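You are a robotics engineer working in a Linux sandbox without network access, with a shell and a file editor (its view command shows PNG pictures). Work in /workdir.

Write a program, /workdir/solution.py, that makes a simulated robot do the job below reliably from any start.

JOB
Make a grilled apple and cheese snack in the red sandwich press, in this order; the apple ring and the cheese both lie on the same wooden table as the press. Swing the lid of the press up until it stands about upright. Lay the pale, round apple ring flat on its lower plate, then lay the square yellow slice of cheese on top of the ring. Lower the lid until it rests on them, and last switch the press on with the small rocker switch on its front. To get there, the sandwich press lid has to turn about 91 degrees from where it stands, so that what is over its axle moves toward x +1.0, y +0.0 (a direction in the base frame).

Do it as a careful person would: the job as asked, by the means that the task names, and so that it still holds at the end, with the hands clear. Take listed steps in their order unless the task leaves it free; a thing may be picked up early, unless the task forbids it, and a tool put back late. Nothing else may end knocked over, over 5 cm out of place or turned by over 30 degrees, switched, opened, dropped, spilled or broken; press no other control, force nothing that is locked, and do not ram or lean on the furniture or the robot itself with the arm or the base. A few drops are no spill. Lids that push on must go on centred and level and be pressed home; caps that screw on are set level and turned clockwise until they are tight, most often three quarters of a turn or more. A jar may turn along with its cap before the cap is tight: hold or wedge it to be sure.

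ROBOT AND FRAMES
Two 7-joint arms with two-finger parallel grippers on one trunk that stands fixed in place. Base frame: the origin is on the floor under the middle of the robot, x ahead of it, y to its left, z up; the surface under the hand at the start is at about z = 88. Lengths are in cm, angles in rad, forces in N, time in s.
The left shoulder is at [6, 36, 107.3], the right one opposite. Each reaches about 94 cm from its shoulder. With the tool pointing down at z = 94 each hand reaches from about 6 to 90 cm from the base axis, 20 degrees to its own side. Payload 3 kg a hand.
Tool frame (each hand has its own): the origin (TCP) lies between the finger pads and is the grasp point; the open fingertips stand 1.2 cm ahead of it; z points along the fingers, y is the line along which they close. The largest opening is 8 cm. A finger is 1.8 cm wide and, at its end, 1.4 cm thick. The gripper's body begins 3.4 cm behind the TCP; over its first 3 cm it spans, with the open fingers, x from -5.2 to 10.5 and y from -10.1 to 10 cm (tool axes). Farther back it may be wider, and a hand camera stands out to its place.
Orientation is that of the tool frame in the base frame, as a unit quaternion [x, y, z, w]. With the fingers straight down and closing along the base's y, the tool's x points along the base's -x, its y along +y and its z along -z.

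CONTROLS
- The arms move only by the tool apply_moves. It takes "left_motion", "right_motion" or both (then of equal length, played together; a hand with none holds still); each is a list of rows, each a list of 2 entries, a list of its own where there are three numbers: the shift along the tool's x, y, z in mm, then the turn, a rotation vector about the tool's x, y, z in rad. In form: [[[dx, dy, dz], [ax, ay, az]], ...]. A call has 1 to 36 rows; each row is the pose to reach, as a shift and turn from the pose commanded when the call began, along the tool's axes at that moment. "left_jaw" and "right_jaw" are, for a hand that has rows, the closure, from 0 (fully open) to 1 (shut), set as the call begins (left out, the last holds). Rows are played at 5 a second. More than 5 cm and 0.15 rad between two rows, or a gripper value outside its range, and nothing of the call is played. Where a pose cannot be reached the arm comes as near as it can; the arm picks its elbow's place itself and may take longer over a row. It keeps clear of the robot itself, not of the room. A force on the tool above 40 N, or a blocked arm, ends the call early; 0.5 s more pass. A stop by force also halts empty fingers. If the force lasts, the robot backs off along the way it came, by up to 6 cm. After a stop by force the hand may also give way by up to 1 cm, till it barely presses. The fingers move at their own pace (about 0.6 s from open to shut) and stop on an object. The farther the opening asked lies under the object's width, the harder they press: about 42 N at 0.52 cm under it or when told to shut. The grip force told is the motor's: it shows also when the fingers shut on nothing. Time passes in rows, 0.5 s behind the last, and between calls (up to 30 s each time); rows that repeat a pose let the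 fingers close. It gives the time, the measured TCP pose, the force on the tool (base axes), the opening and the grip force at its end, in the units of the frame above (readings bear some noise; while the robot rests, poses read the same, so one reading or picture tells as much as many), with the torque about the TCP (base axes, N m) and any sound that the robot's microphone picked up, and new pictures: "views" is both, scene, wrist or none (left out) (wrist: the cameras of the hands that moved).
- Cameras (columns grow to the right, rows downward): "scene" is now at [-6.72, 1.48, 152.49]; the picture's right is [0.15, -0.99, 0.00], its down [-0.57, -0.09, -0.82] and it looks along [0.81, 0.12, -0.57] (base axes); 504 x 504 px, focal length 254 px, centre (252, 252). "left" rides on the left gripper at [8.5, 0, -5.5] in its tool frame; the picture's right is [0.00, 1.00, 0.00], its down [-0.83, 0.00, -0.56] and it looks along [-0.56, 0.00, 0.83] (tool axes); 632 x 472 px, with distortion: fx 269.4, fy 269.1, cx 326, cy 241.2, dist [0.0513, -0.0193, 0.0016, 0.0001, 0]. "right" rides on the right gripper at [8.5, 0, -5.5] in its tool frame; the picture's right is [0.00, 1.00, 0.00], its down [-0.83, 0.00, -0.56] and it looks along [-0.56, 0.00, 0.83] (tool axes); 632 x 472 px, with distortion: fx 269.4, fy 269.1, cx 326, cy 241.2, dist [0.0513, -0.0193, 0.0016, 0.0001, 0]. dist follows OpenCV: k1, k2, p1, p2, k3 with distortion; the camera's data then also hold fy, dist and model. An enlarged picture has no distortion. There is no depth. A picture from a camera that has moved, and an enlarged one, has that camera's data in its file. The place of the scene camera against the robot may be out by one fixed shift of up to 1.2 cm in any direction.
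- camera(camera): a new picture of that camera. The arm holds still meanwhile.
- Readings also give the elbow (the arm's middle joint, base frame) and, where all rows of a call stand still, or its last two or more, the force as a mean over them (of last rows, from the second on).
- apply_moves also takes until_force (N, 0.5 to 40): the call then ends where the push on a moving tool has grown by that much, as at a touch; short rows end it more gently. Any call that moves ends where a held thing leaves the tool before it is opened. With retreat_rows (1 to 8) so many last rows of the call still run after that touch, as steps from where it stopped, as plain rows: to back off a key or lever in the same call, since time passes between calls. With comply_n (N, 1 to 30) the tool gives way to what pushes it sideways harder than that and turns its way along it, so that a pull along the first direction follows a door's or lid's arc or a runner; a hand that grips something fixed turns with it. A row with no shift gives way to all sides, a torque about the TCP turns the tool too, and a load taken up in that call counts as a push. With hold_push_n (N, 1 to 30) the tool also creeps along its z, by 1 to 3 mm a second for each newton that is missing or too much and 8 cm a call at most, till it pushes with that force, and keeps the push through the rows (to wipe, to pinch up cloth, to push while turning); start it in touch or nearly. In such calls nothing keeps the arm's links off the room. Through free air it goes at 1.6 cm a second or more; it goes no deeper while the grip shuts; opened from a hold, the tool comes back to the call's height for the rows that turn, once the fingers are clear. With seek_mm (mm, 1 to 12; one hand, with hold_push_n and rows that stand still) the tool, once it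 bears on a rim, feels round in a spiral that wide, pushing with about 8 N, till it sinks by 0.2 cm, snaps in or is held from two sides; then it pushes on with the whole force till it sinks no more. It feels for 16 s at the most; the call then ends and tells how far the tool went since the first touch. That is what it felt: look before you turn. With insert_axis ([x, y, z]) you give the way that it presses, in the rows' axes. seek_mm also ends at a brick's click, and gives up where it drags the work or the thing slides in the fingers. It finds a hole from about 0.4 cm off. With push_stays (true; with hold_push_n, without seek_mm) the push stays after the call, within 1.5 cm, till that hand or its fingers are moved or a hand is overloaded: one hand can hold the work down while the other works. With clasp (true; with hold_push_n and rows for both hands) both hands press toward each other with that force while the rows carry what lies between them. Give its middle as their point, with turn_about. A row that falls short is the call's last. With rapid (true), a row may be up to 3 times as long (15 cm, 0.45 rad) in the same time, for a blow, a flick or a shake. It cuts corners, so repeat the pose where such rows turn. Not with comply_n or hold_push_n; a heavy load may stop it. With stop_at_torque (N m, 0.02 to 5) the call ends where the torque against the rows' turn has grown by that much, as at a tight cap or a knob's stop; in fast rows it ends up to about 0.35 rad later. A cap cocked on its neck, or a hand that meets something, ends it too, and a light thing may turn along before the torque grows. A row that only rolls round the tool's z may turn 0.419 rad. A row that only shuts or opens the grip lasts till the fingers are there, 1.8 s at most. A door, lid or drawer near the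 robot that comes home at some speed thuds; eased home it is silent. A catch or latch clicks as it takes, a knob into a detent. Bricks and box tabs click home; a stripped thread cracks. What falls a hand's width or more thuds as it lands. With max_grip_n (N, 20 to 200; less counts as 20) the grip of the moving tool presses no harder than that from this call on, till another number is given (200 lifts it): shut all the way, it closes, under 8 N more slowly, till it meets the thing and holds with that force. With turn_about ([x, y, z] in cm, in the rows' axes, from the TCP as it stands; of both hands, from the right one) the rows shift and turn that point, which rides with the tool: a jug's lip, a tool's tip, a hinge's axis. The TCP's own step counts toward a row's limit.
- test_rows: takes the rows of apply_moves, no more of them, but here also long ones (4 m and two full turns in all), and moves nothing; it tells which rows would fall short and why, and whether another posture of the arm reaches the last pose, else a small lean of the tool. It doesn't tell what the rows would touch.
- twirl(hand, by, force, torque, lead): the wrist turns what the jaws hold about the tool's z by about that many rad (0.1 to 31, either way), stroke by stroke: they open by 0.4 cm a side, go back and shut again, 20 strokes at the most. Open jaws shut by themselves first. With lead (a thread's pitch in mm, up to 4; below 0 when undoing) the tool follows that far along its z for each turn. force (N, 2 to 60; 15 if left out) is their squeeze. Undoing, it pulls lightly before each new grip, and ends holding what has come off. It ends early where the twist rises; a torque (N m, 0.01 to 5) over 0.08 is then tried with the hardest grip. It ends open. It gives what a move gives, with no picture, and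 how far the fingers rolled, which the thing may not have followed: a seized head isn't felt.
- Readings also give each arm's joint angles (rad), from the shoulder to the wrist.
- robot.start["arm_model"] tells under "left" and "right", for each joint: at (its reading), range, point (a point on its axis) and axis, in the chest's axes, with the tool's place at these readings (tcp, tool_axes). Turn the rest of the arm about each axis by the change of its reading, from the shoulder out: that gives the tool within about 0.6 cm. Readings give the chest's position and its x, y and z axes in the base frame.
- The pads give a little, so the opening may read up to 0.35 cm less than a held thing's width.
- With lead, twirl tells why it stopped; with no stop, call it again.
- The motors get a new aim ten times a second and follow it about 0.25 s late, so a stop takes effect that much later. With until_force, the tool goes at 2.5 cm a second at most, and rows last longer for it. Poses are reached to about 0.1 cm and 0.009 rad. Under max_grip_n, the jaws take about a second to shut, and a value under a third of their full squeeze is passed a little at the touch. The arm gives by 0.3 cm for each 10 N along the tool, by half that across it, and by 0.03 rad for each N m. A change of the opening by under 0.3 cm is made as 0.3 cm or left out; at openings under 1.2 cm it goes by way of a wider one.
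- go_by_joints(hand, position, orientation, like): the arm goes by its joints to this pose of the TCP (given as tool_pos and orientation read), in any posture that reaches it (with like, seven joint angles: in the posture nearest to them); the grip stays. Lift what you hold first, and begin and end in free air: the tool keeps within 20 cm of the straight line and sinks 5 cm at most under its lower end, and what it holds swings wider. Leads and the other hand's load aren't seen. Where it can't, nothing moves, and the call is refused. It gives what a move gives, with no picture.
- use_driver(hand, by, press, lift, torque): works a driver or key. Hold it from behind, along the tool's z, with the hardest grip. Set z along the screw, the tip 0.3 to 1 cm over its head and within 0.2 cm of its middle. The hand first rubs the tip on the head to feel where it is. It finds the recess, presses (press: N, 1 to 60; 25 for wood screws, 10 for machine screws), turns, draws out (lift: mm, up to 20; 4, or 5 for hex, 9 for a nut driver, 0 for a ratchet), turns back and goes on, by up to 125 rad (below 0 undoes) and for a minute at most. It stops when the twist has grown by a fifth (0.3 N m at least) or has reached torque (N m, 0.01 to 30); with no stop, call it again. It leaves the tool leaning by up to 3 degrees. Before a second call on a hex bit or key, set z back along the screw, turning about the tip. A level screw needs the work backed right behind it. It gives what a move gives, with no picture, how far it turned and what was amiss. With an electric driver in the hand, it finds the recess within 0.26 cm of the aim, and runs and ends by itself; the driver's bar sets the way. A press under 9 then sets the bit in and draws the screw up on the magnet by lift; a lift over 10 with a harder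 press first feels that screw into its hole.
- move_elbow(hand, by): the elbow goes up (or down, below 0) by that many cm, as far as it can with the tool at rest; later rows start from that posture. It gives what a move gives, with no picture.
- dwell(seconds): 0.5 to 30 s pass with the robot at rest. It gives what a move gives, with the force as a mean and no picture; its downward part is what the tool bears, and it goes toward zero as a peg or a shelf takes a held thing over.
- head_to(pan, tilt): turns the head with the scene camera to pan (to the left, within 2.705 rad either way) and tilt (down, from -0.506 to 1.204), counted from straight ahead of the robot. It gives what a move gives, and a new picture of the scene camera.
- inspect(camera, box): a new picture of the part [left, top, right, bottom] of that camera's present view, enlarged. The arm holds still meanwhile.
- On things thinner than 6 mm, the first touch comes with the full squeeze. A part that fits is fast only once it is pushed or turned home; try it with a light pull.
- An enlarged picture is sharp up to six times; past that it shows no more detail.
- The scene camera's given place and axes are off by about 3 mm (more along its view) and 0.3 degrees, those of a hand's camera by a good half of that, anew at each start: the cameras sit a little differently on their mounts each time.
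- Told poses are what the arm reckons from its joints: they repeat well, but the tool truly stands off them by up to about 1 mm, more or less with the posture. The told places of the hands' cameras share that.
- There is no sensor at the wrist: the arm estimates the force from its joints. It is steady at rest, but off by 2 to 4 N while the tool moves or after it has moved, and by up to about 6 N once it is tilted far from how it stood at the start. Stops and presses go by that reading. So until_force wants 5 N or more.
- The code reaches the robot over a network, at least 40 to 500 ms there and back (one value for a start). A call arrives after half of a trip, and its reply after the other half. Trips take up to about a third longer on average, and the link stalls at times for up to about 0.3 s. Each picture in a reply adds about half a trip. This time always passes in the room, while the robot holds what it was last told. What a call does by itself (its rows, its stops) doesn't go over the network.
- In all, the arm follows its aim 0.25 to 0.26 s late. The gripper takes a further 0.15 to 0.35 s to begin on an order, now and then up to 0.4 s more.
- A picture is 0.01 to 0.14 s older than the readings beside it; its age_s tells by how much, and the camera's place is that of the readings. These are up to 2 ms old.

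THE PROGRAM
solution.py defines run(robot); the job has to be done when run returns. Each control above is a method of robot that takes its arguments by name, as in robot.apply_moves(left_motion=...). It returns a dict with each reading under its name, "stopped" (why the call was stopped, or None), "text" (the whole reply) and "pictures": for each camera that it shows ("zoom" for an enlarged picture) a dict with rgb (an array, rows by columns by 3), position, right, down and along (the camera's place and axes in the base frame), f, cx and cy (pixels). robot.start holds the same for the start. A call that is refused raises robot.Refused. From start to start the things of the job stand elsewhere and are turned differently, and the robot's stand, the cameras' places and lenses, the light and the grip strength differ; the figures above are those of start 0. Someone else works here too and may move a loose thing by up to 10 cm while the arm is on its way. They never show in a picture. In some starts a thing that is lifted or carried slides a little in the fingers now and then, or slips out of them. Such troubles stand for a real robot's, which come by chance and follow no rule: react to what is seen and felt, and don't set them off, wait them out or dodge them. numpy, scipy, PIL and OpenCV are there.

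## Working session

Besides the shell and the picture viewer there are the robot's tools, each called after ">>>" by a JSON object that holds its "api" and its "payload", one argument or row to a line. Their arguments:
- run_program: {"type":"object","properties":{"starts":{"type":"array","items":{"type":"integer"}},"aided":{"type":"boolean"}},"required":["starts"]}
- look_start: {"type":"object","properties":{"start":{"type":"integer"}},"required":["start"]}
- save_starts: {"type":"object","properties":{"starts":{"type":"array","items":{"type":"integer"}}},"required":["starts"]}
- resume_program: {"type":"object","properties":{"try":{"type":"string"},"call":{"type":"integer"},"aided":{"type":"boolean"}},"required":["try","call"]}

Start 0 reads:
time: 0.0
left_tool_pos: [45.46, 17.1, 139.3]
left_orientation: [-0.001, 1.0, 0.0, -0.001]
left_contact_force: [0.0, 0.0, 0.0]
left_torque: [0.0, 0.0, 0.0]
left_grip_width: 8.0
left_grip_force: 0.0
left_joint angles: [0.25, -0.222, 0.157, 1.464, 0.038, 1.897, 0.415]
left_elbow: [6.59, 34.49, 139.9]
right_tool_pos: [39.47, -11.15, 139.31]
right_orientation: [-0.001, 1.0, 0.0, 0.0]
right_contact_force: [0.0, 0.0, 0.0]
right_torque: [0.0, 0.0, 0.0]
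right_grip_width: 8.0
right_grip_force: 0.2
right_joint angles: [0.393, -0.288, 0.185, 1.527, 0.056, 1.899, 0.585]
right_elbow: [4.27, -35.09, 139.9]
chest position: [-0.01, -0.01, 107.29]
chest axes: [[1.0, 0.0, 0.0], [0.0, 1.0, 0.0], [0.0, 0.0, 1.0]]
head pan, tilt: [0.152, 0.613]
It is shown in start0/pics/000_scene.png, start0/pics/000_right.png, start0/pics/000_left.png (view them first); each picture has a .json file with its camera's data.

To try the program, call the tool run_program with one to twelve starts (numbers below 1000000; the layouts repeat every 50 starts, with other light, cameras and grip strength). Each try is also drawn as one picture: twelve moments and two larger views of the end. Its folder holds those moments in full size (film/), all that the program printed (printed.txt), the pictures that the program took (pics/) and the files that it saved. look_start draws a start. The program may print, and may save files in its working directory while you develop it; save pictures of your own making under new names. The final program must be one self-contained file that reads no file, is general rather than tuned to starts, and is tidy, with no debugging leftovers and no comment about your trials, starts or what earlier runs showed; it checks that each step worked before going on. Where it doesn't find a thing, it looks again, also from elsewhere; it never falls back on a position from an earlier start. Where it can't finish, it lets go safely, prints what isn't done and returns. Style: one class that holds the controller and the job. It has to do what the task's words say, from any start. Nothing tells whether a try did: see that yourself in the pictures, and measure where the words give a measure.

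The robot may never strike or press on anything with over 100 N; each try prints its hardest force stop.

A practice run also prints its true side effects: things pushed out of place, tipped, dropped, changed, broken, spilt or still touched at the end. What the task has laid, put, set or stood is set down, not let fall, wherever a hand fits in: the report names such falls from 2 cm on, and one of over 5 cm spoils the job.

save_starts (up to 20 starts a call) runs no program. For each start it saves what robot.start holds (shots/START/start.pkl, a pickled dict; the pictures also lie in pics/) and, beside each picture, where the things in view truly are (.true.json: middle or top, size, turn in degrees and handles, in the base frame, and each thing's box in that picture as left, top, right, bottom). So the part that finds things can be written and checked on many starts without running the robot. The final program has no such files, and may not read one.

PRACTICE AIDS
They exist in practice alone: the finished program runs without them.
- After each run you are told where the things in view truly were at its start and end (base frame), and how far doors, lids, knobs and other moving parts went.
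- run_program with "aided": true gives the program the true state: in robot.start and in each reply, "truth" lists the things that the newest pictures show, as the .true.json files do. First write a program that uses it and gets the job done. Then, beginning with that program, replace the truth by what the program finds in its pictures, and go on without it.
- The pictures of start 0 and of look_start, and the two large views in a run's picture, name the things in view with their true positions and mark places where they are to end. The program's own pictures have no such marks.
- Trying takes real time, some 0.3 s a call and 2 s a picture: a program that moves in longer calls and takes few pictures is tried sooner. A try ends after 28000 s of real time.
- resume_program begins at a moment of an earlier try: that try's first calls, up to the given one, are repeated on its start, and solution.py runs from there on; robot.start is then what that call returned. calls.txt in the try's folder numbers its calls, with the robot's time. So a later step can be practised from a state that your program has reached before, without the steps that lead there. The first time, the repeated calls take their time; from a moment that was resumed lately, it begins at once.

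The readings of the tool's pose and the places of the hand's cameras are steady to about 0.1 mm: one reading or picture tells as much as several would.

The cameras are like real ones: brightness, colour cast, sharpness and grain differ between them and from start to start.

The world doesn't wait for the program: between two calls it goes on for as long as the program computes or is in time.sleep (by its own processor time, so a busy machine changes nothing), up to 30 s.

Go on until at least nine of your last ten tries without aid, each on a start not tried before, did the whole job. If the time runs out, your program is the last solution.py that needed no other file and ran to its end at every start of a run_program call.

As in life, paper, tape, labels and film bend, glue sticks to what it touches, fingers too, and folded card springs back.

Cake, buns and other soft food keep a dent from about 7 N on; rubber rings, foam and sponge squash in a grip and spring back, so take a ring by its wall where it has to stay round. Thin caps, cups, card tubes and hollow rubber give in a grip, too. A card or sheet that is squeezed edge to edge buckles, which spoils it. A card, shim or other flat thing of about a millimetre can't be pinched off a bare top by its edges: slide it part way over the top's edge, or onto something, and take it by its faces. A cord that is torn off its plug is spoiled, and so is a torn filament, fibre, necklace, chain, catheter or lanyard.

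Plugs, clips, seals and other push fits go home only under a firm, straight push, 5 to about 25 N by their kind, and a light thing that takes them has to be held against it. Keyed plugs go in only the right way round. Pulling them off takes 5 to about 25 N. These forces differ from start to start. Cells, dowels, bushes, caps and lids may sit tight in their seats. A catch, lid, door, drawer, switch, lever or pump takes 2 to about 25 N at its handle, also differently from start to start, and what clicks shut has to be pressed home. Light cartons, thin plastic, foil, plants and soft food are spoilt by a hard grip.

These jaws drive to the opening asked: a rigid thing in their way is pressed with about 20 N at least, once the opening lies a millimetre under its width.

```bash
cd /workdir; ls -laR . | head -50; cat start0/pics/*.json; nproc; free -g; python3 -c "import sys,cv2,scipy,numpy;print(sys.version,cv2.__version__,scipy.__version__,numpy.__version__)"
```

```text
.:
total 16
drwxr-xr-x  4 agent agent 4096 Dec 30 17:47 .
drwxr-xr-x 22 root  root  4096 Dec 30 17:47 ..
drwxr-xr-x  2 agent agent 4096 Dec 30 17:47 pics
drwxr-xr-x  3 agent agent 4096 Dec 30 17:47 start0

./pics:
total 8
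drwxr-xr-x 2 agent agent 4096 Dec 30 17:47 .
drwxr-xr-x 4 agent agent 4096 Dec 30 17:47 ..

./start0:
total 12
drwxr-xr-x 3 agent agent 4096 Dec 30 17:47 .
drwxr-xr-x 4 agent agent 4096 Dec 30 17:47 ..
drwxr-xr-x 2 agent agent 4096 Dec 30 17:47 pics

./start0/pics:
total 1248
drwxr-xr-x 2 agent agent   4096 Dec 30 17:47 .
drwxr-xr-x 3 agent agent   4096 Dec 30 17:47 ..
-rw-r--r-- 1 agent agent    267 Jan  1  1970 000_left.json
-rw-r--r-- 1 agent agent 433624 Jan  1  1970 000_left.png
-rw-r--r-- 1 agent agent    269 Jan  1  1970 000_right.json
-rw-r--r-- 1 agent agent 386700 Jan  1  1970 000_right.png
-rw-r--r-- 1 agent agent    193 Jan  1  1970 000_scene.json
-rw-r--r-- 1 agent agent 434119 Jan  1  1970 000_scene.png
{"position": [36.92, 17.11, 144.84], "right": [-0.0006, 1.0, -0.0004], "down": [0.8278, 0.0007, 0.561], "along": [0.561, 0.0, -0.8278], "f": 269.4, "cx": 326.0, "cy": 241.2, "fy": 269.1, "dist": [0.0513, -0.0193, 0.0016, 0.0001, 0], "model": "radial", "age_s": 0.043}{"position": [31.1, -11.14, 144.94], "right": [-0.0, 1.0, 0.0003], "down": [0.8275, -0.0002, 0.5614], "along": [0.5614, 0.0003, -0.8275], "f": 269.4, "cx": 326.0, "cy": 241.2, "fy": 269.1, "dist": [0.0513, -0.0193, 0.0016, 0.0001, 0], "model": "radial", "age_s": 0.037}{"position": [-6.72, 1.48, 152.49], "right": [0.1514, -0.9885, 0.0], "down": [-0.5679, -0.087, -0.8185], "along": [0.8091, 0.1239, -0.5745], "f": 254.1, "cx": 252.0, "cy": 252.0, "age_s": 0.03}2
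               total        used        free      shared  buff/cache   available
Mem:               3           0           3           0           0           3
Swap:              0           0           0
3.13.15 (main, Aug  5 2026, 12:25:43) [GCC 15.3.0] 4.12.0 1.16.1 2.3.5
```

View /workdir/start0/pics/000_scene.png

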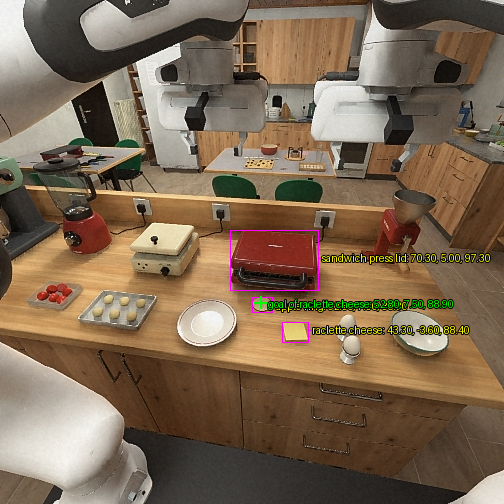

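View /workdir/start0/pics/000_right.png

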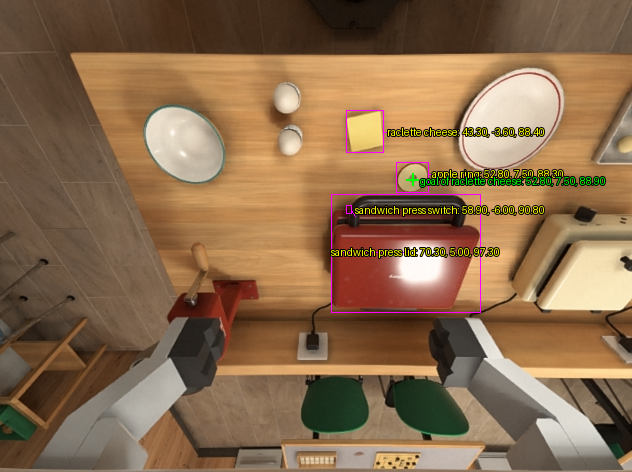

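View /workdir/start0/pics/000_left.png

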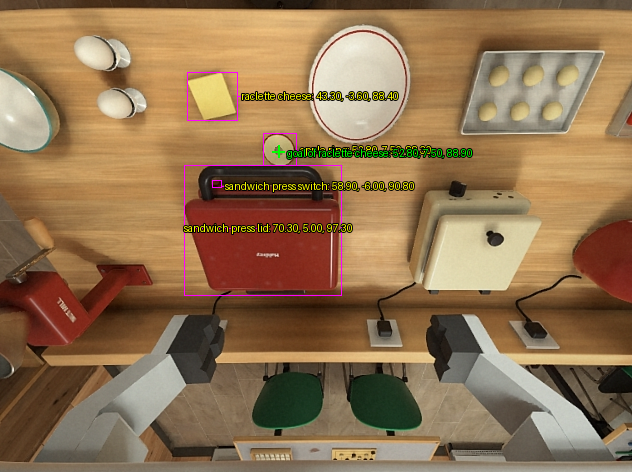

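>>> {"api": "save_starts", "payload": {
  "starts": [0,1,2,3,4,5,6,7,8,9,10,11,12,13,14,15,16,17,18,19]
}}

```text
shots/0: start.pkl, pics/000_scene.true.json, pics/000_right.true.json, pics/000_left.true.json
shots/1: start.pkl, pics/000_scene.true.json, pics/000_right.true.json, pics/000_left.true.json
shots/2: start.pkl, pics/000_scene.true.json, pics/000_right.true.json, pics/000_left.true.json
shots/3: start.pkl, pics/000_scene.true.json, pics/000_right.true.json, pics/000_left.true.json
shots/4: start.pkl, pics/000_scene.true.json, pics/000_right.true.json, pics/000_left.true.json
shots/5: start.pkl, pics/000_scene.true.json, pics/000_right.true.json, pics/000_left.true.json
shots/6: start.pkl, pics/000_scene.true.json, pics/000_right.true.json, pics/000_left.true.json
shots/7: start.pkl, pics/000_scene.true.json, pics/000_right.true.json, pics/000_left.true.json
shots/8: start.pkl, pics/000_scene.true.json, pics/000_right.true.json, pics/000_left.true.json
shots/9: start.pkl, pics/000_scene.true.json, pics/000_right.true.json, pics/000_left.true.json
shots/10: start.pkl, pics/000_scene.true.json, pics/000_right.true.json, pics/000_left.true.json
shots/11: start.pkl, pics/000_scene.true.json, pics/000_right.true.json, pics/000_left.true.json
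shots/12: start.pkl, pics/000_scene.true.json, pics/000_right.true.json, pics/000_left.true.json
shots/13: start.pkl, pics/000_scene.true.json, pics/000_right.true.json, pics/000_left.true.json
shots/14: start.pkl, pics/000_scene.true.json, pics/000_right.true.json, pics/000_left.true.json
shots/15: start.pkl, pics/000_scene.true.json, pics/000_right.true.json, pics/000_left.true.json
shots/16: start.pkl, pics/000_scene.true.json, pics/000_right.true.json, pics/000_left.true.json
shots/17: start.pkl, pics/000_scene.true.json, pics/000_right.true.json, pics/000_left.true.json
shots/18: start.pkl, pics/000_scene.true.json, pics/000_right.true.json, pics/000_left.true.json
shots/19: start.pkl, pics/000_scene.true.json, pics/000_right.true.json, pics/000_left.true.json
```

```bash
cd /workdir; ls -R shots/0; for f in shots/0/pics/*.true.json; do echo $f; cat $f; echo; done; python3 -c "
import pickle
s=pickle.load(open('shots/0/start.pkl','rb'))
for k,v in s.items():
    if k=='pictures':
        for c,p in v.items(): print(c,{a:(b.shape if a=='rgb' else b) for a,b in p.items()})
    else: print(k,repr(v))
"
```

```text
shots/0:
pics
start.pkl

shots/0/pics:
000_left.json
000_left.png
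000_left.true.json
000_right.json
000_right.png
000_right.true.json
000_scene.json
000_scene.png
000_scene.true.json
shots/0/pics/000_left.true.json
{"time_s": 0.0, "things": [{"name": "sandwich press lid", "centre": [70.3, 5.0, 97.3], "handles": [[54.3, 5.0, 96.5]], "moves": "turns", "axis": [0.0, 1.0, 0.0], "pivot": [84.4, 5.0, 95.1], "now": -0.0, "shut_open": [0.0, 100.0], "box": [184, 165, 341, 295]}, {"name": "apple ring", "centre": [52.8, 7.5, 88.3], "size": [6.6, 6.6, 0.6], "yaw": 161.0, "tilt": 0, "foot_top_z": [88.0, 88.6], "box": [263, 133, 296, 165]}, {"name": "raclette cheese", "centre": [43.3, -3.6, 88.4], "size": [6.6, 6.6, 0.9], "yaw": 12.0, "tilt": 0, "foot_top_z": [88.0, 88.9], "box": [187, 72, 237, 120]}, {"name": "sandwich press switch", "centre": [58.9, -6.0, 90.8], "handles": [[58.7, -6.0, 90.1]], "moves": "turns", "axis": [0.0, -1.0, 0.0], "pivot": [59.1, -6.0, 90.8], "now": -7.0, "shut_open": [-7.0, 7.0], "box": [212, 180, 221, 187]}]}
shots/0/pics/000_right.true.json
{"time_s": 0.0, "things": [{"name": "sandwich press lid", "centre": [70.3, 5.0, 97.3], "handles": [[54.3, 5.0, 96.5]], "moves": "turns", "axis": [0.0, 1.0, 0.0], "pivot": [84.4, 5.0, 95.1], "now": -0.0, "shut_open": [0.0, 100.0], "box": [331, 194, 480, 312]}, {"name": "apple ring", "centre": [52.8, 7.5, 88.3], "size": [6.6, 6.6, 0.6], "yaw": 161.0, "tilt": 0, "foot_top_z": [88.0, 88.6], "box": [396, 162, 428, 192]}, {"name": "raclette cheese", "centre": [43.3, -3.6, 88.4], "size": [6.6, 6.6, 0.9], "yaw": 12.0, "tilt": 0, "foot_top_z": [88.0, 88.9], "box": [346, 110, 383, 152]}, {"name": "sandwich press switch", "centre": [58.9, -6.0, 90.8], "handles": [[58.7, -6.0, 90.1]], "moves": "turns", "axis": [0.0, -1.0, 0.0], "pivot": [59.1, -6.0, 90.8], "now": -7.0, "shut_open": [-7.0, 7.0], "box":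 [346, 205, 351, 213]}]}
shots/0/pics/000_scene.true.json
{"time_s": 0.0, "things": [{"name": "sandwich press lid", "centre": [70.3, 5.0, 97.3], "handles": [[54.3, 5.0, 96.5]], "moves": "turns", "axis": [0.0, 1.0, 0.0], "pivot": [84.4, 5.0, 95.1], "now": -0.0, "shut_open": [0.0, 100.0], "box": [230, 230, 318, 290]}, {"name": "apple ring", "centre": [52.8, 7.5, 88.3], "size": [6.6, 6.6, 0.6], "yaw": 161.0, "tilt": 0, "foot_top_z": [88.0, 88.6], "box": [252, 297, 272, 312]}, {"name": "raclette cheese", "centre": [43.3, -3.6, 88.4], "size": [6.6, 6.6, 0.9], "yaw": 12.0, "tilt": 0, "foot_top_z": [88.0, 88.9], "box": [282, 322, 308, 342]}, {"name": "sandwich press switch", "centre": [58.9, -6.0, 90.8], "handles": [[58.7, -6.0, 90.1]], "moves": "turns", "axis": [0.0, -1.0, 0.0], "pivot": [59.1, -6.0, 90.8], "now": -7.0, "shut_open": [-7.0, 7.0]}]}
stopped None
text 'time: 0.0\nleft_tool_pos: [45.46, 17.1, 139.3]\nleft_orientation: [-0.001, 1.0, 0.0, -0.001]\nleft_contact_force: [0.0, 0.0, 0.0]\nleft_torque: [0.0, 0.0, 0.0]\nleft_grip_width: 8.0\nleft_grip_force: 0.0\nleft_joint angles: [0.25, -0.222, 0.157, 1.464, 0.038, 1.897, 0.415]\nleft_elbow: [6.59, 34.49, 139.9]\nright_tool_pos: [39.47, -11.15, 139.31]\nright_orientation: [-0.001, 1.0, 0.0, 0.0]\nright_contact_force: [0.0, 0.0, 0.0]\nright_torque: [0.0, 0.0, 0.0]\nright_grip_width: 8.0\nright_grip_force: 0.2\nright_joint angles: [0.393, -0.288, 0.185, 1.527, 0.056, 1.899, 0.585]\nright_elbow: [4.27, -35.09, 139.9]\nchest position: [-0.01, -0.01, 107.29]\nchest axes: [[1.0, 0.0, 0.0], [0.0, 1.0, 0.0], [0.0, 0.0, 1.0]]\nhead pan, tilt: [0.152, 0.613]'
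time 0.0
left_tool_pos [45.46, 17.1, 139.3]
left_orientation [-0.001, 1.0, 0.0, -0.001]
left_contact_force [0.0, 0.0, 0.0]
left_torque [0.0, 0.0, 0.0]
left_grip_width 8.0
left_grip_force 0.0
left_joint angles [0.25, -0.222, 0.157, 1.464, 0.038, 1.897, 0.415]
left_elbow [6.59, 34.49, 139.9]
right_tool_pos [39.47, -11.15, 139.31]
right_orientation [-0.001, 1.0, 0.0, 0.0]
right_contact_force [0.0, 0.0, 0.0]
right_torque [0.0, 0.0, 0.0]
right_grip_width 8.0
right_grip_force 0.2
right_joint angles [0.393, -0.288, 0.185, 1.527, 0.056, 1.899, 0.585]
right_elbow [4.27, -35.09, 139.9]
chest position [-0.01, -0.01, 107.29]
chest axes [[1.0, 0.0, 0.0], [0.0, 1.0, 0.0], [0.0, 0.0, 1.0]]
head pan, tilt [0.152, 0.613]
scene {'position': array([ -6.72,   1.48, 152.49]), 'right': array([ 0.1514, -0.9885,  0.    ]), 'down': array([-0.5679, -0.087 , -0.8185]), 'along': array([ 0.8091,  0.1239, -0.5745]), 'f': 254.1, 'cx': 252.0, 'cy': 252.0, 'age_s': 0.03, 'rgb': (504, 504, 3)}
right {'position': array([ 31.1 , -11.14, 144.94]), 'right': array([-0.e+00,  1.e+00,  3.e-04]), 'down': array([ 8.275e-01, -2.000e-04,  5.614e-01]), 'along': array([ 5.614e-01,  3.000e-04, -8.275e-01]), 'f': 269.4, 'cx': 326.0, 'cy': 241.2, 'fy': 269.1, 'dist': array([ 0.0513, -0.0193,  0.0016,  0.0001,  0.    ]), 'model': 'radial', 'age_s': 0.037, 'rgb': (472, 632, 3)}
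left {'position': array([ 36.92,  17.11, 144.84]), 'right': array([-6.e-04,  1.e+00, -4.e-04]), 'down': array([8.278e-01, 7.000e-04, 5.610e-01]), 'along': array([ 0.561 ,  0.    , -0.8278]), 'f': 269.4, 'cx': 326.0, 'cy': 241.2, 'fy': 269.1, 'dist': array([ 0.0513, -0.0193,  0.0016,  0.0001,  0.    ]), 'model': 'radial', 'age_s': 0.043, 'rgb': (472, 632, 3)}
arm_model {'left': {'at': [0.24941, -0.22235, 0.15656, 1.46485, 0.03752, 1.89717, 0.41521], 'range': [[-2.86234, 2.86234], [-1.72788, 1.72788], [-2.86234, 2.86234], [0.10472, 3.03687], [-2.86234, 2.86234], [-0.57596, 3.12414], [-3.64774, 2.07694]], 'point': [[6.0, 36.0, 0.0], [6.0, 36.0, 0.0], [-0.75, 37.72, 30.82], [6.63, 34.51, 32.62], [37.41, 20.67, 52.71], [37.41, 20.67, 52.71], [45.45, 17.12, 42.0]], 'axis': [[0.0, 0.0, -1.0], [0.2468, 0.9691, 0.0], [0.2137, -0.0544, -0.9754], [0.3912, 0.9197, 0.0344], [-0.8675, 0.381, -0.3197], [0.4024, 0.9154, -0.0012], [0.0013, 0.0007, 1.0]], 'slides': [False, False, False, False, False, False, False], 'tcp': [45.44, 17.11, 32.0], 'tool_axes': [[-1.0, -0.0011, 0.0013], [-0.0011, 1.0, -0.0007], [-0.0013, -0.0007, -1.0]]}, 'right': {'at': [0.392, -0.28815, 0.18413, 1.52716, 0.05515, 1.89839, 0.58556], 'range': [[-2.86234, 2.86234], [-1.72788, 1.72788], [-2.86234, 2.86234], [0.10472, 3.03687], [-2.86234, 2.86234], [-0.57596, 3.12414], [-3.64774, 2.07694]], 'point': [[6.0, -36.0, 0.0], [6.0, -36.0, 0.0], [-2.3, -39.43, 30.3], [4.31, -35.06, 32.6], [32.15, -16.03, 52.73], [32.15, -16.03, 52.73], [39.47, -11.16, 42.02]], 'axis': [[0.0, 0.0, 1.0], [-0.382, 0.9242, 0.0], [-0.2626, -0.1086, 0.9588], [-0.5378, 0.8415, -0.052], [0.7889, 0.524, 0.321], [-0.5534, 0.8329, 0.0002], [-0.0007, -0.0003, -1.0]], 'slides': [False, False, False, False, False, False, False], 'tcp': [39.46, -11.16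, 32.02], 'tool_axes': [[-1.0, -0.0009, 0.0007], [-0.0009, 1.0, -0.0003], [-0.0007, -0.0003, -1.0]]}}
```

>>> {"api": "save_starts", "payload": {
  "starts": [20,21,22,23,24,25,26,27,28,29,30,31,32,33,34]
}}

```text
shots/20: start.pkl, pics/000_scene.true.json, pics/000_right.true.json, pics/000_left.true.json
shots/21: start.pkl, pics/000_scene.true.json, pics/000_right.true.json, pics/000_left.true.json
shots/22: start.pkl, pics/000_scene.true.json, pics/000_right.true.json, pics/000_left.true.json
shots/23: start.pkl, pics/000_scene.true.json, pics/000_right.true.json, pics/000_left.true.json
shots/24: start.pkl, pics/000_scene.true.json, pics/000_right.true.json, pics/000_left.true.json
shots/25: start.pkl, pics/000_scene.true.json, pics/000_right.true.json, pics/000_left.true.json
shots/26: start.pkl, pics/000_scene.true.json, pics/000_right.true.json, pics/000_left.true.json
shots/27: start.pkl, pics/000_scene.true.json, pics/000_right.true.json, pics/000_left.true.json
shots/28: start.pkl, pics/000_scene.true.json, pics/000_right.true.json, pics/000_left.true.json
shots/29: start.pkl, pics/000_scene.true.json, pics/000_right.true.json, pics/000_left.true.json
shots/30: start.pkl, pics/000_scene.true.json, pics/000_right.true.json, pics/000_left.true.json
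shots/31: start.pkl, pics/000_scene.true.json, pics/000_right.true.json, pics/000_left.true.json
shots/32: start.pkl, pics/000_scene.true.json, pics/000_right.true.json, pics/000_left.true.json
shots/33: start.pkl, pics/000_scene.true.json, pics/000_right.true.json, pics/000_left.true.json
shots/34: start.pkl, pics/000_scene.true.json, pics/000_right.true.json, pics/000_left.true.json
```

```bash
cd /workdir; cat > lst.py <<'E'
import pickle,json,sys,glob,os
import numpy as np
for i in sorted(int(x) for x in os.listdir('shots')):
    s=pickle.load(open(f'shots/{i}/start.pkl','rb'))
    T={}
    for c in ['scene','left','right']:
        for t in json.load(open(f'shots/{i}/pics/000_{c}.true.json'))['things']:
            T.setdefault(t['name'],t)
    l=T.get('sandwich press lid');a=T.get('apple ring');c=T.get('raclette cheese');w=T.get('sandwich press switch')
    print(i,list(set(T)-{'sandwich press lid','apple ring','raclette cheese','sandwich press switch'}),'L',s['left_tool_pos'],'R',s['right_tool_pos'],s['chest position'],s['head pan, tilt'])
    if l: print('   lid',l['centre'],l['handles'],l['pivot'],l['axis'],l['shut_open'],l['now'])
    if w: print('   sw',w['handles'],w['pivot'],w['axis'],w['now'],w['shut_open'])
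    if a: print('   ap',a['centre'],a['size'],a['foot_top_z'])
    if c: print('   ch',c['centre'],c['size'],c['yaw'],c['foot_top_z'])
E
python3 lst.py
```

```text
0 [] L [45.46, 17.1, 139.3] R [39.47, -11.15, 139.31] [-0.01, -0.01, 107.29] [0.152, 0.613]
   lid [70.3, 5.0, 97.3] [[54.3, 5.0, 96.5]] [84.4, 5.0, 95.1] [0.0, 1.0, 0.0] [0.0, 100.0] -0.0
   sw [[58.7, -6.0, 90.1]] [59.1, -6.0, 90.8] [0.0, -1.0, 0.0] -7.0 [-7.0, 7.0]
   ap [52.8, 7.5, 88.3] [6.6, 6.6, 0.6] [88.0, 88.6]
   ch [43.3, -3.6, 88.4] [6.6, 6.6, 0.9] 12.0 [88.0, 88.9]
1 [] L [44.42, 19.51, 139.63] R [29.6, -15.93, 146.93] [-0.01, 0.0, 107.29] [-0.068, 0.71]
   lid [60.3, 0.0, 97.3] [[44.3, 0.0, 96.5]] [74.4, 0.0, 95.1] [0.0, 1.0, 0.0] [0.0, 100.0] -0.0
   sw [[48.7, -11.0, 90.1]] [49.0, -11.0, 90.8] [0.0, -1.0, 0.0] -7.0 [-7.0, 7.0]
   ap [25.2, -7.6, 88.3] [6.6, 6.6, 0.6] [88.0, 88.6]
   ch [38.4, -8.9, 88.4] [6.6, 6.6, 0.9] -7.0 [88.0, 88.9]
2 [] L [32.78, 7.31, 141.71] R [36.37, -19.01, 143.77] [-0.01, -0.01, 107.3] [-0.239, 0.618]
   lid [70.3, -5.0, 97.3] [[54.2, -5.0, 96.5]] [84.3, -5.0, 95.1] [0.0, 1.0, 0.0] [0.0, 100.0] -0.0
   ap [53.1, -14.7, 88.3] [6.6, 6.6, 0.6] [88.0, 88.6]
   ch [37.0, -4.4, 88.4] [6.6, 6.6, 0.9] -18.0 [88.0, 88.9]
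3 [] L [53.13, 18.5, 136.23] R [43.2, -22.14, 141.67] [-0.0, -0.01, 107.29] [-0.056, 0.717]
   lid [65.3, -5.0, 97.3] [[49.2, -5.0, 96.5]] [79.3, -5.0, 95.1] [0.0, 1.0, 0.0] [0.0, 100.0] -0.0
   sw [[53.7, -16.0, 90.1]] [54.0, -16.0, 90.8] [0.0, -1.0, 0.0] -7.0 [-7.0, 7.0]
   ap [48.6, -6.3, 88.3] [6.6, 6.6, 0.6] [88.0, 88.6]
   ch [29.5, -9.1, 88.4] [6.6, 6.6, 0.9] -59.0 [88.0, 88.9]
4 ['nut mill crank'] L [44.36, 19.57, 140.72] R [42.24, -23.88, 138.64] [0.0, 0.02, 107.31] [-0.075, 0.731]
   lid [60.3, 0.0, 97.3] [[44.3, 0.0, 96.5]] [74.4, 0.0, 95.1] [0.0, 1.0, 0.0] [0.0, 100.0] -0.0
   sw [[48.7, -11.0, 90.1]] [49.1, -11.0, 90.8] [0.0, -1.0, 0.0] -7.0 [-7.0, 7.0]
   ap [23.7, 2.0, 88.3] [6.6, 6.6, 0.6] [88.0, 88.6]
   ch [40.7, -0.1, 88.4] [6.6, 6.6, 0.9] -44.0 [88.0, 88.9]
5 ['nut mill crank'] L [46.56, 13.57, 139.23] R [40.79, -26.31, 140.93] [-0.01, -0.0, 107.29] [0.19, 0.695]
   lid [60.3, 0.0, 97.3] [[44.3, 0.0, 96.5]] [74.4, 0.0, 95.1] [0.0, 1.0, 0.0] [0.0, 100.0] -0.0
   sw [[48.7, -11.0, 90.1]] [49.1, -11.0, 90.8] [0.0, -1.0, 0.0] -7.0 [-7.0, 7.0]
   ap [25.2, -11.6, 88.3] [6.6, 6.6, 0.6] [88.0, 88.6]
   ch [39.4, -6.4, 88.4] [6.6, 6.6, 0.9] 92.0 [88.0, 88.9]
6 [] L [42.43, 23.54, 143.28] R [45.42, -17.09, 139.12] [-0.0, 0.0, 107.3] [-0.15, 0.59]
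   lid [70.3, 5.0, 97.3] [[54.3, 5.0, 96.5]] [84.4, 5.0, 95.1] [0.0, 1.0, 0.0] [0.0, 100.0] -0.0
   sw [[58.7, -6.0, 90.1]] [59.0, -6.0, 90.8] [0.0, -1.0, 0.0] -7.0 [-7.0, 7.0]
   ap [35.6, -9.3, 88.3] [6.6, 6.6, 0.6] [88.0, 88.6]
   ch [54.0, -4.2, 88.4] [6.6, 6.6, 0.9] 108.0 [88.0, 88.9]
7 [] L [40.7, 5.47, 136.18] R [39.91, -27.66, 141.42] [-0.01, -0.0, 107.3] [-0.099, 0.609]
   lid [65.3, -5.0, 97.3] [[49.3, -5.0, 96.5]] [79.4, -5.0, 95.1] [0.0, 1.0, 0.0] [0.0, 100.0] -0.0
   sw [[53.7, -16.0, 90.1]] [54.1, -16.0, 90.8] [0.0, -1.0, 0.0] -7.0 [-7.0, 7.0]
   ap [29.2, -18.7, 88.3] [6.6, 6.6, 0.6] [88.0, 88.6]
   ch [44.9, -7.3, 88.4] [6.6, 6.6, 0.9] -144.0 [88.0, 88.9]
8 ['nut mill crank', 'white egg'] L [44.52, 19.29, 141.64] R [46.94, -12.29, 136.23] [-0.0, -0.0, 107.32] [0.105, 0.611]
   lid [65.3, 10.0, 97.3] [[49.3, 10.0, 96.5]] [79.4, 10.0, 95.1] [0.0, 1.0, 0.0] [0.0, 100.0] -0.0
   sw [[53.7, -1.0, 90.1]] [54.1, -1.0, 90.8] [0.0, -1.0, 0.0] -7.0 [-7.0, 7.0]
   ap [47.6, -14.4, 88.3] [6.6, 6.6, 0.6] [88.0, 88.6]
   ch [33.1, 11.7, 88.4] [6.6, 6.6, 0.9] -89.0 [88.0, 88.9]
9 [] L [39.33, 11.67, 142.25] R [42.79, -30.04, 140.13] [-0.0, 0.0, 107.29] [-0.007, 0.579]
   lid [65.3, -5.0, 97.3] [[49.3, -5.0, 96.5]] [79.4, -5.0, 95.1] [0.0, 1.0, 0.0] [0.0, 100.0] -0.0
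   sw [[53.7, -16.0, 90.1]] [54.1, -16.0, 90.8] [0.0, -1.0, 0.0] -7.0 [-7.0, 7.0]
   ap [47.1, -25.5, 88.3] [6.6, 6.6, 0.6] [88.0, 88.6]
   ch [48.5, -6.8, 88.4] [6.6, 6.6, 0.9] 61.0 [88.0, 88.9]
10 [] L [39.68, 10.51, 141.87] R [30.79, -13.45, 146.22] [0.02, 0.0, 107.3] [-0.068, 0.668]
   lid [65.3, 0.0, 97.3] [[49.3, 0.0, 96.5]] [79.4, 0.0, 95.1] [0.0, 1.0, 0.0] [0.0, 100.0] -0.0
   sw [[53.7, -11.0, 90.1]] [54.0, -11.0, 90.8] [0.0, -1.0, 0.0] -7.0 [-7.0, 7.0]
   ap [29.2, -1.6, 88.3] [6.6, 6.6, 0.6] [88.0, 88.6]
   ch [47.9, -6.3, 88.4] [6.6, 6.6, 0.9] -168.0 [88.0, 88.9]
11 [] L [32.01, 10.39, 144.71] R [44.55, -26.58, 142.53] [-0.01, -0.0, 107.29] [-0.201, 0.777]
   lid [65.3, 0.0, 97.3] [[49.3, 0.0, 96.5]] [79.4, 0.0, 95.1] [0.0, 1.0, 0.0] [0.0, 100.0] -0.0
   sw [[53.7, -11.0, 90.1]] [54.1, -11.0, 90.8] [0.0, -1.0, 0.0] -7.0 [-7.0, 7.0]
   ap [31.3, -7.3, 88.3] [6.6, 6.6, 0.6] [88.0, 88.6]
   ch [48.3, -6.2, 88.4] [6.6, 6.6, 0.9] -126.0 [88.0, 88.9]
12 [] L [30.05, 15.1, 146.65] R [37.83, -15.84, 143.08] [-0.0, 0.01, 107.31] [-0.138, 0.644]
   lid [70.3, 5.0, 97.3] [[54.3, 5.0, 96.5]] [84.4, 5.0, 95.1] [0.0, 1.0, 0.0] [0.0, 100.0] -0.0
   sw [[58.7, -6.0, 90.1]] [59.1, -6.0, 90.8] [0.0, -1.0, 0.0] -7.0 [-7.0, 7.0]
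   ap [34.6, -8.5, 88.3] [6.6, 6.6, 0.6] [88.0, 88.6]
   ch [51.4, -1.4, 88.4] [6.6, 6.6, 0.9] -65.0 [88.0, 88.9]
13 [] L [31.39, 12.02, 145.67] R [30.38, -14.27, 148.39] [-0.0, -0.02, 107.31] [-0.056, 0.714]
   lid [60.3, 0.0, 97.3] [[44.3, 0.0, 96.5]] [74.4, 0.0, 95.1] [0.0, 1.0, 0.0] [0.0, 100.0] -0.0
   sw [[48.7, -11.0, 90.1]] [49.1, -11.0, 90.8] [0.0, -1.0, 0.0] -7.0 [-7.0, 7.0]
   ap [27.6, -1.7, 88.3] [6.6, 6.6, 0.6] [88.0, 88.6]
   ch [40.6, 2.3, 88.4] [6.6, 6.6, 0.9] -111.0 [88.0, 88.9]
14 [] L [37.63, 16.36, 143.88] R [42.05, -24.26, 140.03] [0.02, 0.0, 107.3] [0.079, 0.632]
   lid [65.3, 0.0, 97.3] [[49.3, 0.0, 96.5]] [79.4, 0.0, 95.1] [0.0, 1.0, 0.0] [0.0, 100.0] -0.0
   sw [[53.7, -11.0, 90.1]] [54.1, -11.0, 90.8] [0.0, -1.0, 0.0] -7.0 [-7.0, 7.0]
   ap [34.4, 2.3, 88.3] [6.6, 6.6, 0.6] [88.0, 88.6]
   ch [46.7, -5.3, 88.4] [6.6, 6.6, 0.9] -156.0 [88.0, 88.9]
15 ['nut mill crank'] L [32.66, 8.14, 142.43] R [47.86, -31.41, 141.4] [-0.02, 0.01, 107.3] [-0.274, 0.773]
   lid [60.3, -5.0, 97.3] [[44.2, -5.0, 96.5]] [74.3, -5.0, 95.1] [0.0, 1.0, 0.0] [0.0, 100.0] -0.0
   sw [[48.7, -16.0, 90.1]] [49.0, -16.0, 90.8] [0.0, -1.0, 0.0] -7.0 [-7.0, 7.0]
   ap [27.8, -18.2, 88.3] [6.6, 6.6, 0.6] [88.0, 88.6]
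   ch [43.0, -5.0, 88.4] [6.6, 6.6, 0.9] 153.0 [88.0, 88.9]
16 [] L [31.13, 12.55, 144.96] R [38.42, -14.39, 143.79] [0.0, 0.01, 107.28] [-0.072, 0.555]
   lid [65.3, 0.0, 97.3] [[49.3, 0.0, 96.5]] [79.4, 0.0, 95.1] [0.0, 1.0, 0.0] [0.0, 100.0] -0.0
   sw [[53.7, -11.0, 90.1]] [54.0, -11.0, 90.8] [0.0, -1.0, 0.0] -7.0 [-7.0, 7.0]
   ap [42.4, -8.7, 88.3] [6.6, 6.6, 0.6] [88.0, 88.6]
   ch [44.4, 1.8, 88.4] [6.6, 6.6, 0.9] 103.0 [88.0, 88.9]
17 [] L [32.71, 7.53, 144.41] R [29.56, -15.97, 147.28] [0.01, -0.01, 107.3] [-0.086, 0.75]
   lid [65.3, 0.0, 97.3] [[49.3, 0.0, 96.5]] [79.4, 0.0, 95.1] [0.0, 1.0, 0.0] [0.0, 100.0] -0.0
   ap [47.3, -5.0, 88.3] [6.6, 6.6, 0.6] [88.0, 88.6]
   ch [32.2, -13.7, 88.4] [6.6, 6.6, 0.9] 71.0 [88.0, 88.9]
18 [] L [47.35, 10.59, 136.23] R [36.16, -19.44, 144.97] [-0.02, 0.0, 107.3] [-0.168, 0.602]
   lid [65.3, 0.0, 97.3] [[49.3, 0.0, 96.5]] [79.4, 0.0, 95.1] [0.0, 1.0, 0.0] [0.0, 100.0] -0.0
   sw [[53.7, -11.0, 90.1]] [54.0, -11.0, 90.8] [0.0, -1.0, 0.0] -7.0 [-7.0, 7.0]
   ap [47.8, -22.1, 88.3] [6.6, 6.6, 0.6] [88.0, 88.6]
   ch [41.8, -0.1, 88.4] [6.6, 6.6, 0.9] 54.0 [88.0, 88.9]
19 [] L [33.27, 4.59, 142.4] R [39.96, -27.53, 145.69] [-0.01, -0.01, 107.29] [-0.103, 0.691]
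   lid [60.3, -5.0, 97.3] [[44.2, -5.0, 96.5]] [74.3, -5.0, 95.1] [0.0, 1.0, 0.0] [0.0, 100.0] -0.0
   sw [[48.7, -16.0, 90.1]] [49.0, -16.0, 90.8] [0.0, -1.0, 0.0] -7.0 [-7.0, 7.0]
   ap [43.9, -26.1, 88.3] [6.6, 6.6, 0.6] [88.0, 88.6]
   ch [40.6, -7.5, 88.4] [6.6, 6.6, 0.9] -10.0 [88.0, 88.9]
20 ['nut mill crank'] L [44.45, 19.44, 139.21] R [46.46, -13.96, 138.44] [0.01, -0.01, 107.29] [-0.021, 0.717]
   lid [65.3, 10.0, 97.3] [[49.3, 10.0, 96.5]] [79.4, 10.0, 95.1] [0.0, 1.0, 0.0] [0.0, 100.0] -0.0
   sw [[53.7, -1.0, 90.1]] [54.1, -1.0, 90.8] [0.0, -1.0, 0.0] -7.0 [-7.0, 7.0]
   ap [47.8, -16.3, 88.3] [6.6, 6.6, 0.6] [88.0, 88.6]
   ch [38.3, 11.5, 88.4] [6.6, 6.6, 0.9] 47.0 [88.0, 88.9]
21 [] L [47.06, 11.9, 136.19] R [43.33, -21.82, 141.47] [-0.01, -0.0, 107.3] [0.035, 0.648]
   lid [70.3, 0.0, 97.3] [[54.3, 0.0, 96.5]] [84.4, 0.0, 95.1] [0.0, 1.0, 0.0] [0.0, 100.0] -0.0
   sw [[58.7, -11.0, 90.1]] [59.0, -11.0, 90.8] [0.0, -1.0, 0.0] -7.0 [-7.0, 7.0]
   ap [48.5, -8.2, 88.3] [6.6, 6.6, 0.6] [88.0, 88.6]
   ch [35.1, -2.6, 88.4] [6.6, 6.6, 0.9] 77.0 [88.0, 88.9]
22 [] L [31.22, 12.46, 145.5] R [39.16, -12.23, 142.08] [-0.01, 0.01, 107.3] [0.094, 0.674]
   lid [70.3, 5.0, 97.3] [[54.3, 5.0, 96.5]] [84.4, 5.0, 95.1] [0.0, 1.0, 0.0] [0.0, 100.0] -0.0
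   sw [[58.7, -6.0, 90.1]] [59.1, -6.0, 90.8] [0.0, -1.0, 0.0] -7.0 [-7.0, 7.0]
   ap [53.1, -15.9, 88.3] [6.6, 6.6, 0.6] [88.0, 88.6]
   ch [52.6, -1.0, 88.4] [6.6, 6.6, 0.9] 85.0 [88.0, 88.9]
23 [] L [40.42, 7.19, 139.89] R [41.59, -25.02, 138.92] [-0.02, 0.01, 107.3] [-0.161, 0.658]
   lid [65.3, -5.0, 97.3] [[49.3, -5.0, 96.5]] [79.4, -5.0, 95.1] [0.0, 1.0, 0.0] [0.0, 100.0] -0.0
   sw [[53.7, -16.0, 90.1]] [54.1, -16.0, 90.8] [0.0, -1.0, 0.0] -7.0 [-7.0, 7.0]
   ap [32.2, -8.6, 88.3] [6.6, 6.6, 0.6] [88.0, 88.6]
   ch [47.9, -1.4, 88.4] [6.6, 6.6, 0.9] 14.0 [88.0, 88.9]
24 [] L [47.29, 10.9, 136.21] R [44.4, -27.88, 142.63] [0.01, -0.0, 107.29] [0.103, 0.761]
   lid [65.3, -5.0, 97.3] [[49.2, -5.0, 96.5]] [79.3, -5.0, 95.1] [0.0, 1.0, 0.0] [0.0, 100.0] -0.0
   sw [[53.7, -16.0, 90.1]] [54.0, -16.0, 90.8] [0.0, -1.0, 0.0] -7.0 [-7.0, 7.0]
   ap [29.9, -13.0, 88.3] [6.6, 6.6, 0.6] [88.0, 88.6]
   ch [31.8, -3.5, 88.4] [6.6, 6.6, 0.9] -105.0 [88.0, 88.9]
25 [] L [44.88, 18.42, 141.46] R [29.99, -15.11, 146.11] [0.0, 0.01, 107.3] [-0.038, 0.597]
   lid [60.3, 0.0, 97.3] [[44.3, 0.0, 96.5]] [74.4, 0.0, 95.1] [0.0, 1.0, 0.0] [0.0, 100.0] -0.0
   sw [[48.7, -11.0, 90.1]] [49.0, -11.0, 90.8] [0.0, -1.0, 0.0] -7.0 [-7.0, 7.0]
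   ap [36.7, -11.0, 88.3] [6.6, 6.6, 0.6] [88.0, 88.6]
   ch [39.3, 3.3, 88.4] [6.6, 6.6, 0.9] 155.0 [88.0, 88.9]
26 ['white egg'] L [46.22, 14.93, 139.72] R [44.34, -19.7, 138.55] [0.0, -0.01, 107.3] [0.012, 0.661]
   lid [65.3, 0.0, 97.3] [[49.3, 0.0, 96.5]] [79.4, 0.0, 95.1] [0.0, 1.0, 0.0] [0.0, 100.0] -0.0
   sw [[53.7, -11.0, 90.1]] [54.0, -11.0, 90.8] [0.0, -1.0, 0.0] -7.0 [-7.0, 7.0]
   ap [51.3, -21.1, 88.3] [6.6, 6.6, 0.6] [88.0, 88.6]
   ch [30.1, -11.7, 88.4] [6.6, 6.6, 0.9] -77.0 [88.0, 88.9]
27 [] L [43.31, 21.89, 142.26] R [37.1, -17.62, 145.44] [-0.01, 0.01, 107.3] [0.066, 0.679]
   lid [65.3, 5.0, 97.3] [[49.3, 5.0, 96.5]] [79.4, 5.0, 95.1] [0.0, 1.0, 0.0] [0.0, 100.0] -0.0
   sw [[53.7, -6.0, 90.1]] [54.0, -6.0, 90.8] [0.0, -1.0, 0.0] -7.0 [-7.0, 7.0]
   ap [48.8, -3.9, 88.3] [6.6, 6.6, 0.6] [88.0, 88.6]
   ch [39.9, 7.4, 88.4] [6.6, 6.6, 0.9] -122.0 [88.0, 88.9]
28 [] L [40.13, 8.99, 138.24] R [29.35, -16.42, 146.8] [-0.01, 0.0, 107.29] [-0.065, 0.665]
   lid [65.3, -5.0, 97.3] [[49.2, -5.0, 96.5]] [79.3, -5.0, 95.1] [0.0, 1.0, 0.0] [0.0, 100.0] -0.0
   sw [[53.7, -16.0, 90.1]] [54.0, -16.0, 90.8] [0.0, -1.0, 0.0] -7.0 [-7.0, 7.0]
   ap [45.9, -14.5, 88.3] [6.6, 6.6, 0.6] [88.0, 88.6]
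   ch [36.2, -8.7, 88.4] [6.6, 6.6, 0.9] -21.0 [88.0, 88.9]
29 [] L [30.89, 13.25, 147.08] R [30.58, -13.86, 147.38] [0.0, -0.0, 107.31] [-0.035, 0.644]
   lid [70.3, 0.0, 97.3] [[54.3, 0.0, 96.5]] [84.4, 0.0, 95.1] [0.0, 1.0, 0.0] [0.0, 100.0] -0.0
   ap [53.3, -5.9, 88.3] [6.6, 6.6, 0.6] [88.0, 88.6]
   ch [42.1, -15.5, 88.4] [6.6, 6.6, 0.9] -89.0 [88.0, 88.9]
30 ['nut mill crank'] L [30.41, 14.26, 147.77] R [47.36, -23.47, 141.06] [0.01, 0.0, 107.3] [-0.14, 0.63]
   lid [60.3, 5.0, 97.3] [[44.3, 5.0, 96.5]] [74.4, 5.0, 95.1] [0.0, 1.0, 0.0] [0.0, 100.0] -0.0
   sw [[48.7, -6.0, 90.1]] [49.1, -6.0, 90.8] [0.0, -1.0, 0.0] -7.0 [-7.0, 7.0]
   ap [38.1, -5.8, 88.3] [6.6, 6.6, 0.6] [88.0, 88.6]
   ch [32.2, 4.8, 88.4] [6.6, 6.6, 0.9] -147.0 [88.0, 88.9]
31 [] L [32.13, 9.86, 144.84] R [31.3, -12.12, 146.37] [-0.01, -0.0, 107.31] [-0.148, 0.553]
   lid [65.3, 0.0, 97.3] [[49.3, 0.0, 96.5]] [79.4, 0.0, 95.1] [0.0, 1.0, 0.0] [0.0, 100.0] -0.0
   sw [[53.7, -11.0, 90.1]] [54.0, -11.0, 90.8] [0.0, -1.0, 0.0] -7.0 [-7.0, 7.0]
   ap [46.0, 2.5, 88.3] [6.6, 6.6, 0.6] [88.0, 88.6]
   ch [49.1, -8.1, 88.4] [6.6, 6.6, 0.9] -178.0 [88.0, 88.9]
32 [] L [29.52, 15.98, 148.49] R [30.47, -14.21, 147.12] [-0.02, 0.0, 107.3] [0.246, 0.618]
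   lid [60.3, 5.0, 97.3] [[44.3, 5.0, 96.5]] [74.4, 5.0, 95.1] [0.0, 1.0, 0.0] [0.0, 100.0] -0.0
   sw [[48.7, -6.0, 90.1]] [49.0, -6.0, 90.8] [0.0, -1.0, 0.0] -7.0 [-7.0, 7.0]
   ap [43.2, -8.8, 88.3] [6.6, 6.6, 0.6] [88.0, 88.6]
   ch [37.8, 9.0, 88.4] [6.6, 6.6, 0.9] 85.0 [88.0, 88.9]
33 [] L [46.87, 12.5, 138.61] R [38.08, -15.4, 144.59] [-0.01, -0.01, 107.29] [-0.255, 0.646]
   lid [65.3, 0.0, 97.3] [[49.3, 0.0, 96.5]] [79.4, 0.0, 95.1] [0.0, 1.0, 0.0] [0.0, 100.0] -0.0
   sw [[53.7, -11.0, 90.1]] [54.0, -11.0, 90.8] [0.0, -1.0, 0.0] -7.0 [-7.0, 7.0]
   ap [30.8, -15.8, 88.3] [6.6, 6.6, 0.6] [88.0, 88.6]
   ch [46.8, -1.6, 88.4] [6.6, 6.6, 0.9] 8.0 [88.0, 88.9]
34 [] L [29.65, 15.75, 147.91] R [36.87, -18.03, 143.23] [0.02, -0.02, 107.31] [-0.096, 0.747]
   lid [65.3, 5.0, 97.3] [[49.3, 5.0, 96.5]] [79.4, 5.0, 95.1] [0.0, 1.0, 0.0] [0.0, 100.0] -0.0
   sw [[53.7, -6.0, 90.1]] [54.0, -6.0, 90.8] [0.0, -1.0, 0.0] -7.0 [-7.0, 7.0]
   ap [41.3, -6.5, 88.3] [6.6, 6.6, 0.6] [88.0, 88.6]
   ch [29.8, 6.4, 88.4] [6.6, 6.6, 0.9] -9.0 [88.0, 88.9]
```

```bash
cd /workdir; cat > mont.py <<'E'
import sys,cv2,numpy as np
def mont(ims,cols,out):
    h=max(i.shape[0] for i in ims);w=max(i.shape[1] for i in ims)
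    rows=(len(ims)+cols-1)//cols
    M=np.zeros((rows*h,cols*w,3),np.uint8)
    for k,i in enumerate(ims):
        M[(k//cols)*h:(k//cols)*h+i.shape[0],(k%cols)*w:(k%cols)*w+i.shape[1]]=i
    cv2.imwrite(out,M)
if __name__=='__main__':
    out=sys.argv[1];cols=int(sys.argv[2])
    ims=[]
    for f in sys.argv[3:]:
        im=cv2.imread(f); cv2.putText(im,'/'.join(f.split('/')[-3:]),(3,12),0,0.45,(0,255,0),1); ims.append(im)
    mont(ims,cols,out)
E
mkdir -p v; python3 mont.py v/a.png 3 $(for i in 1 2 3 4 5 6 7 8 9; do echo shots/$i/pics/000_scene.png; done); python3 mont.py v/b.png 3 $(for i in 1 2 3 4 5 6 7 8 9; do echo shots/$i/pics/000_right.png; done)
```

```text
(no output)
```

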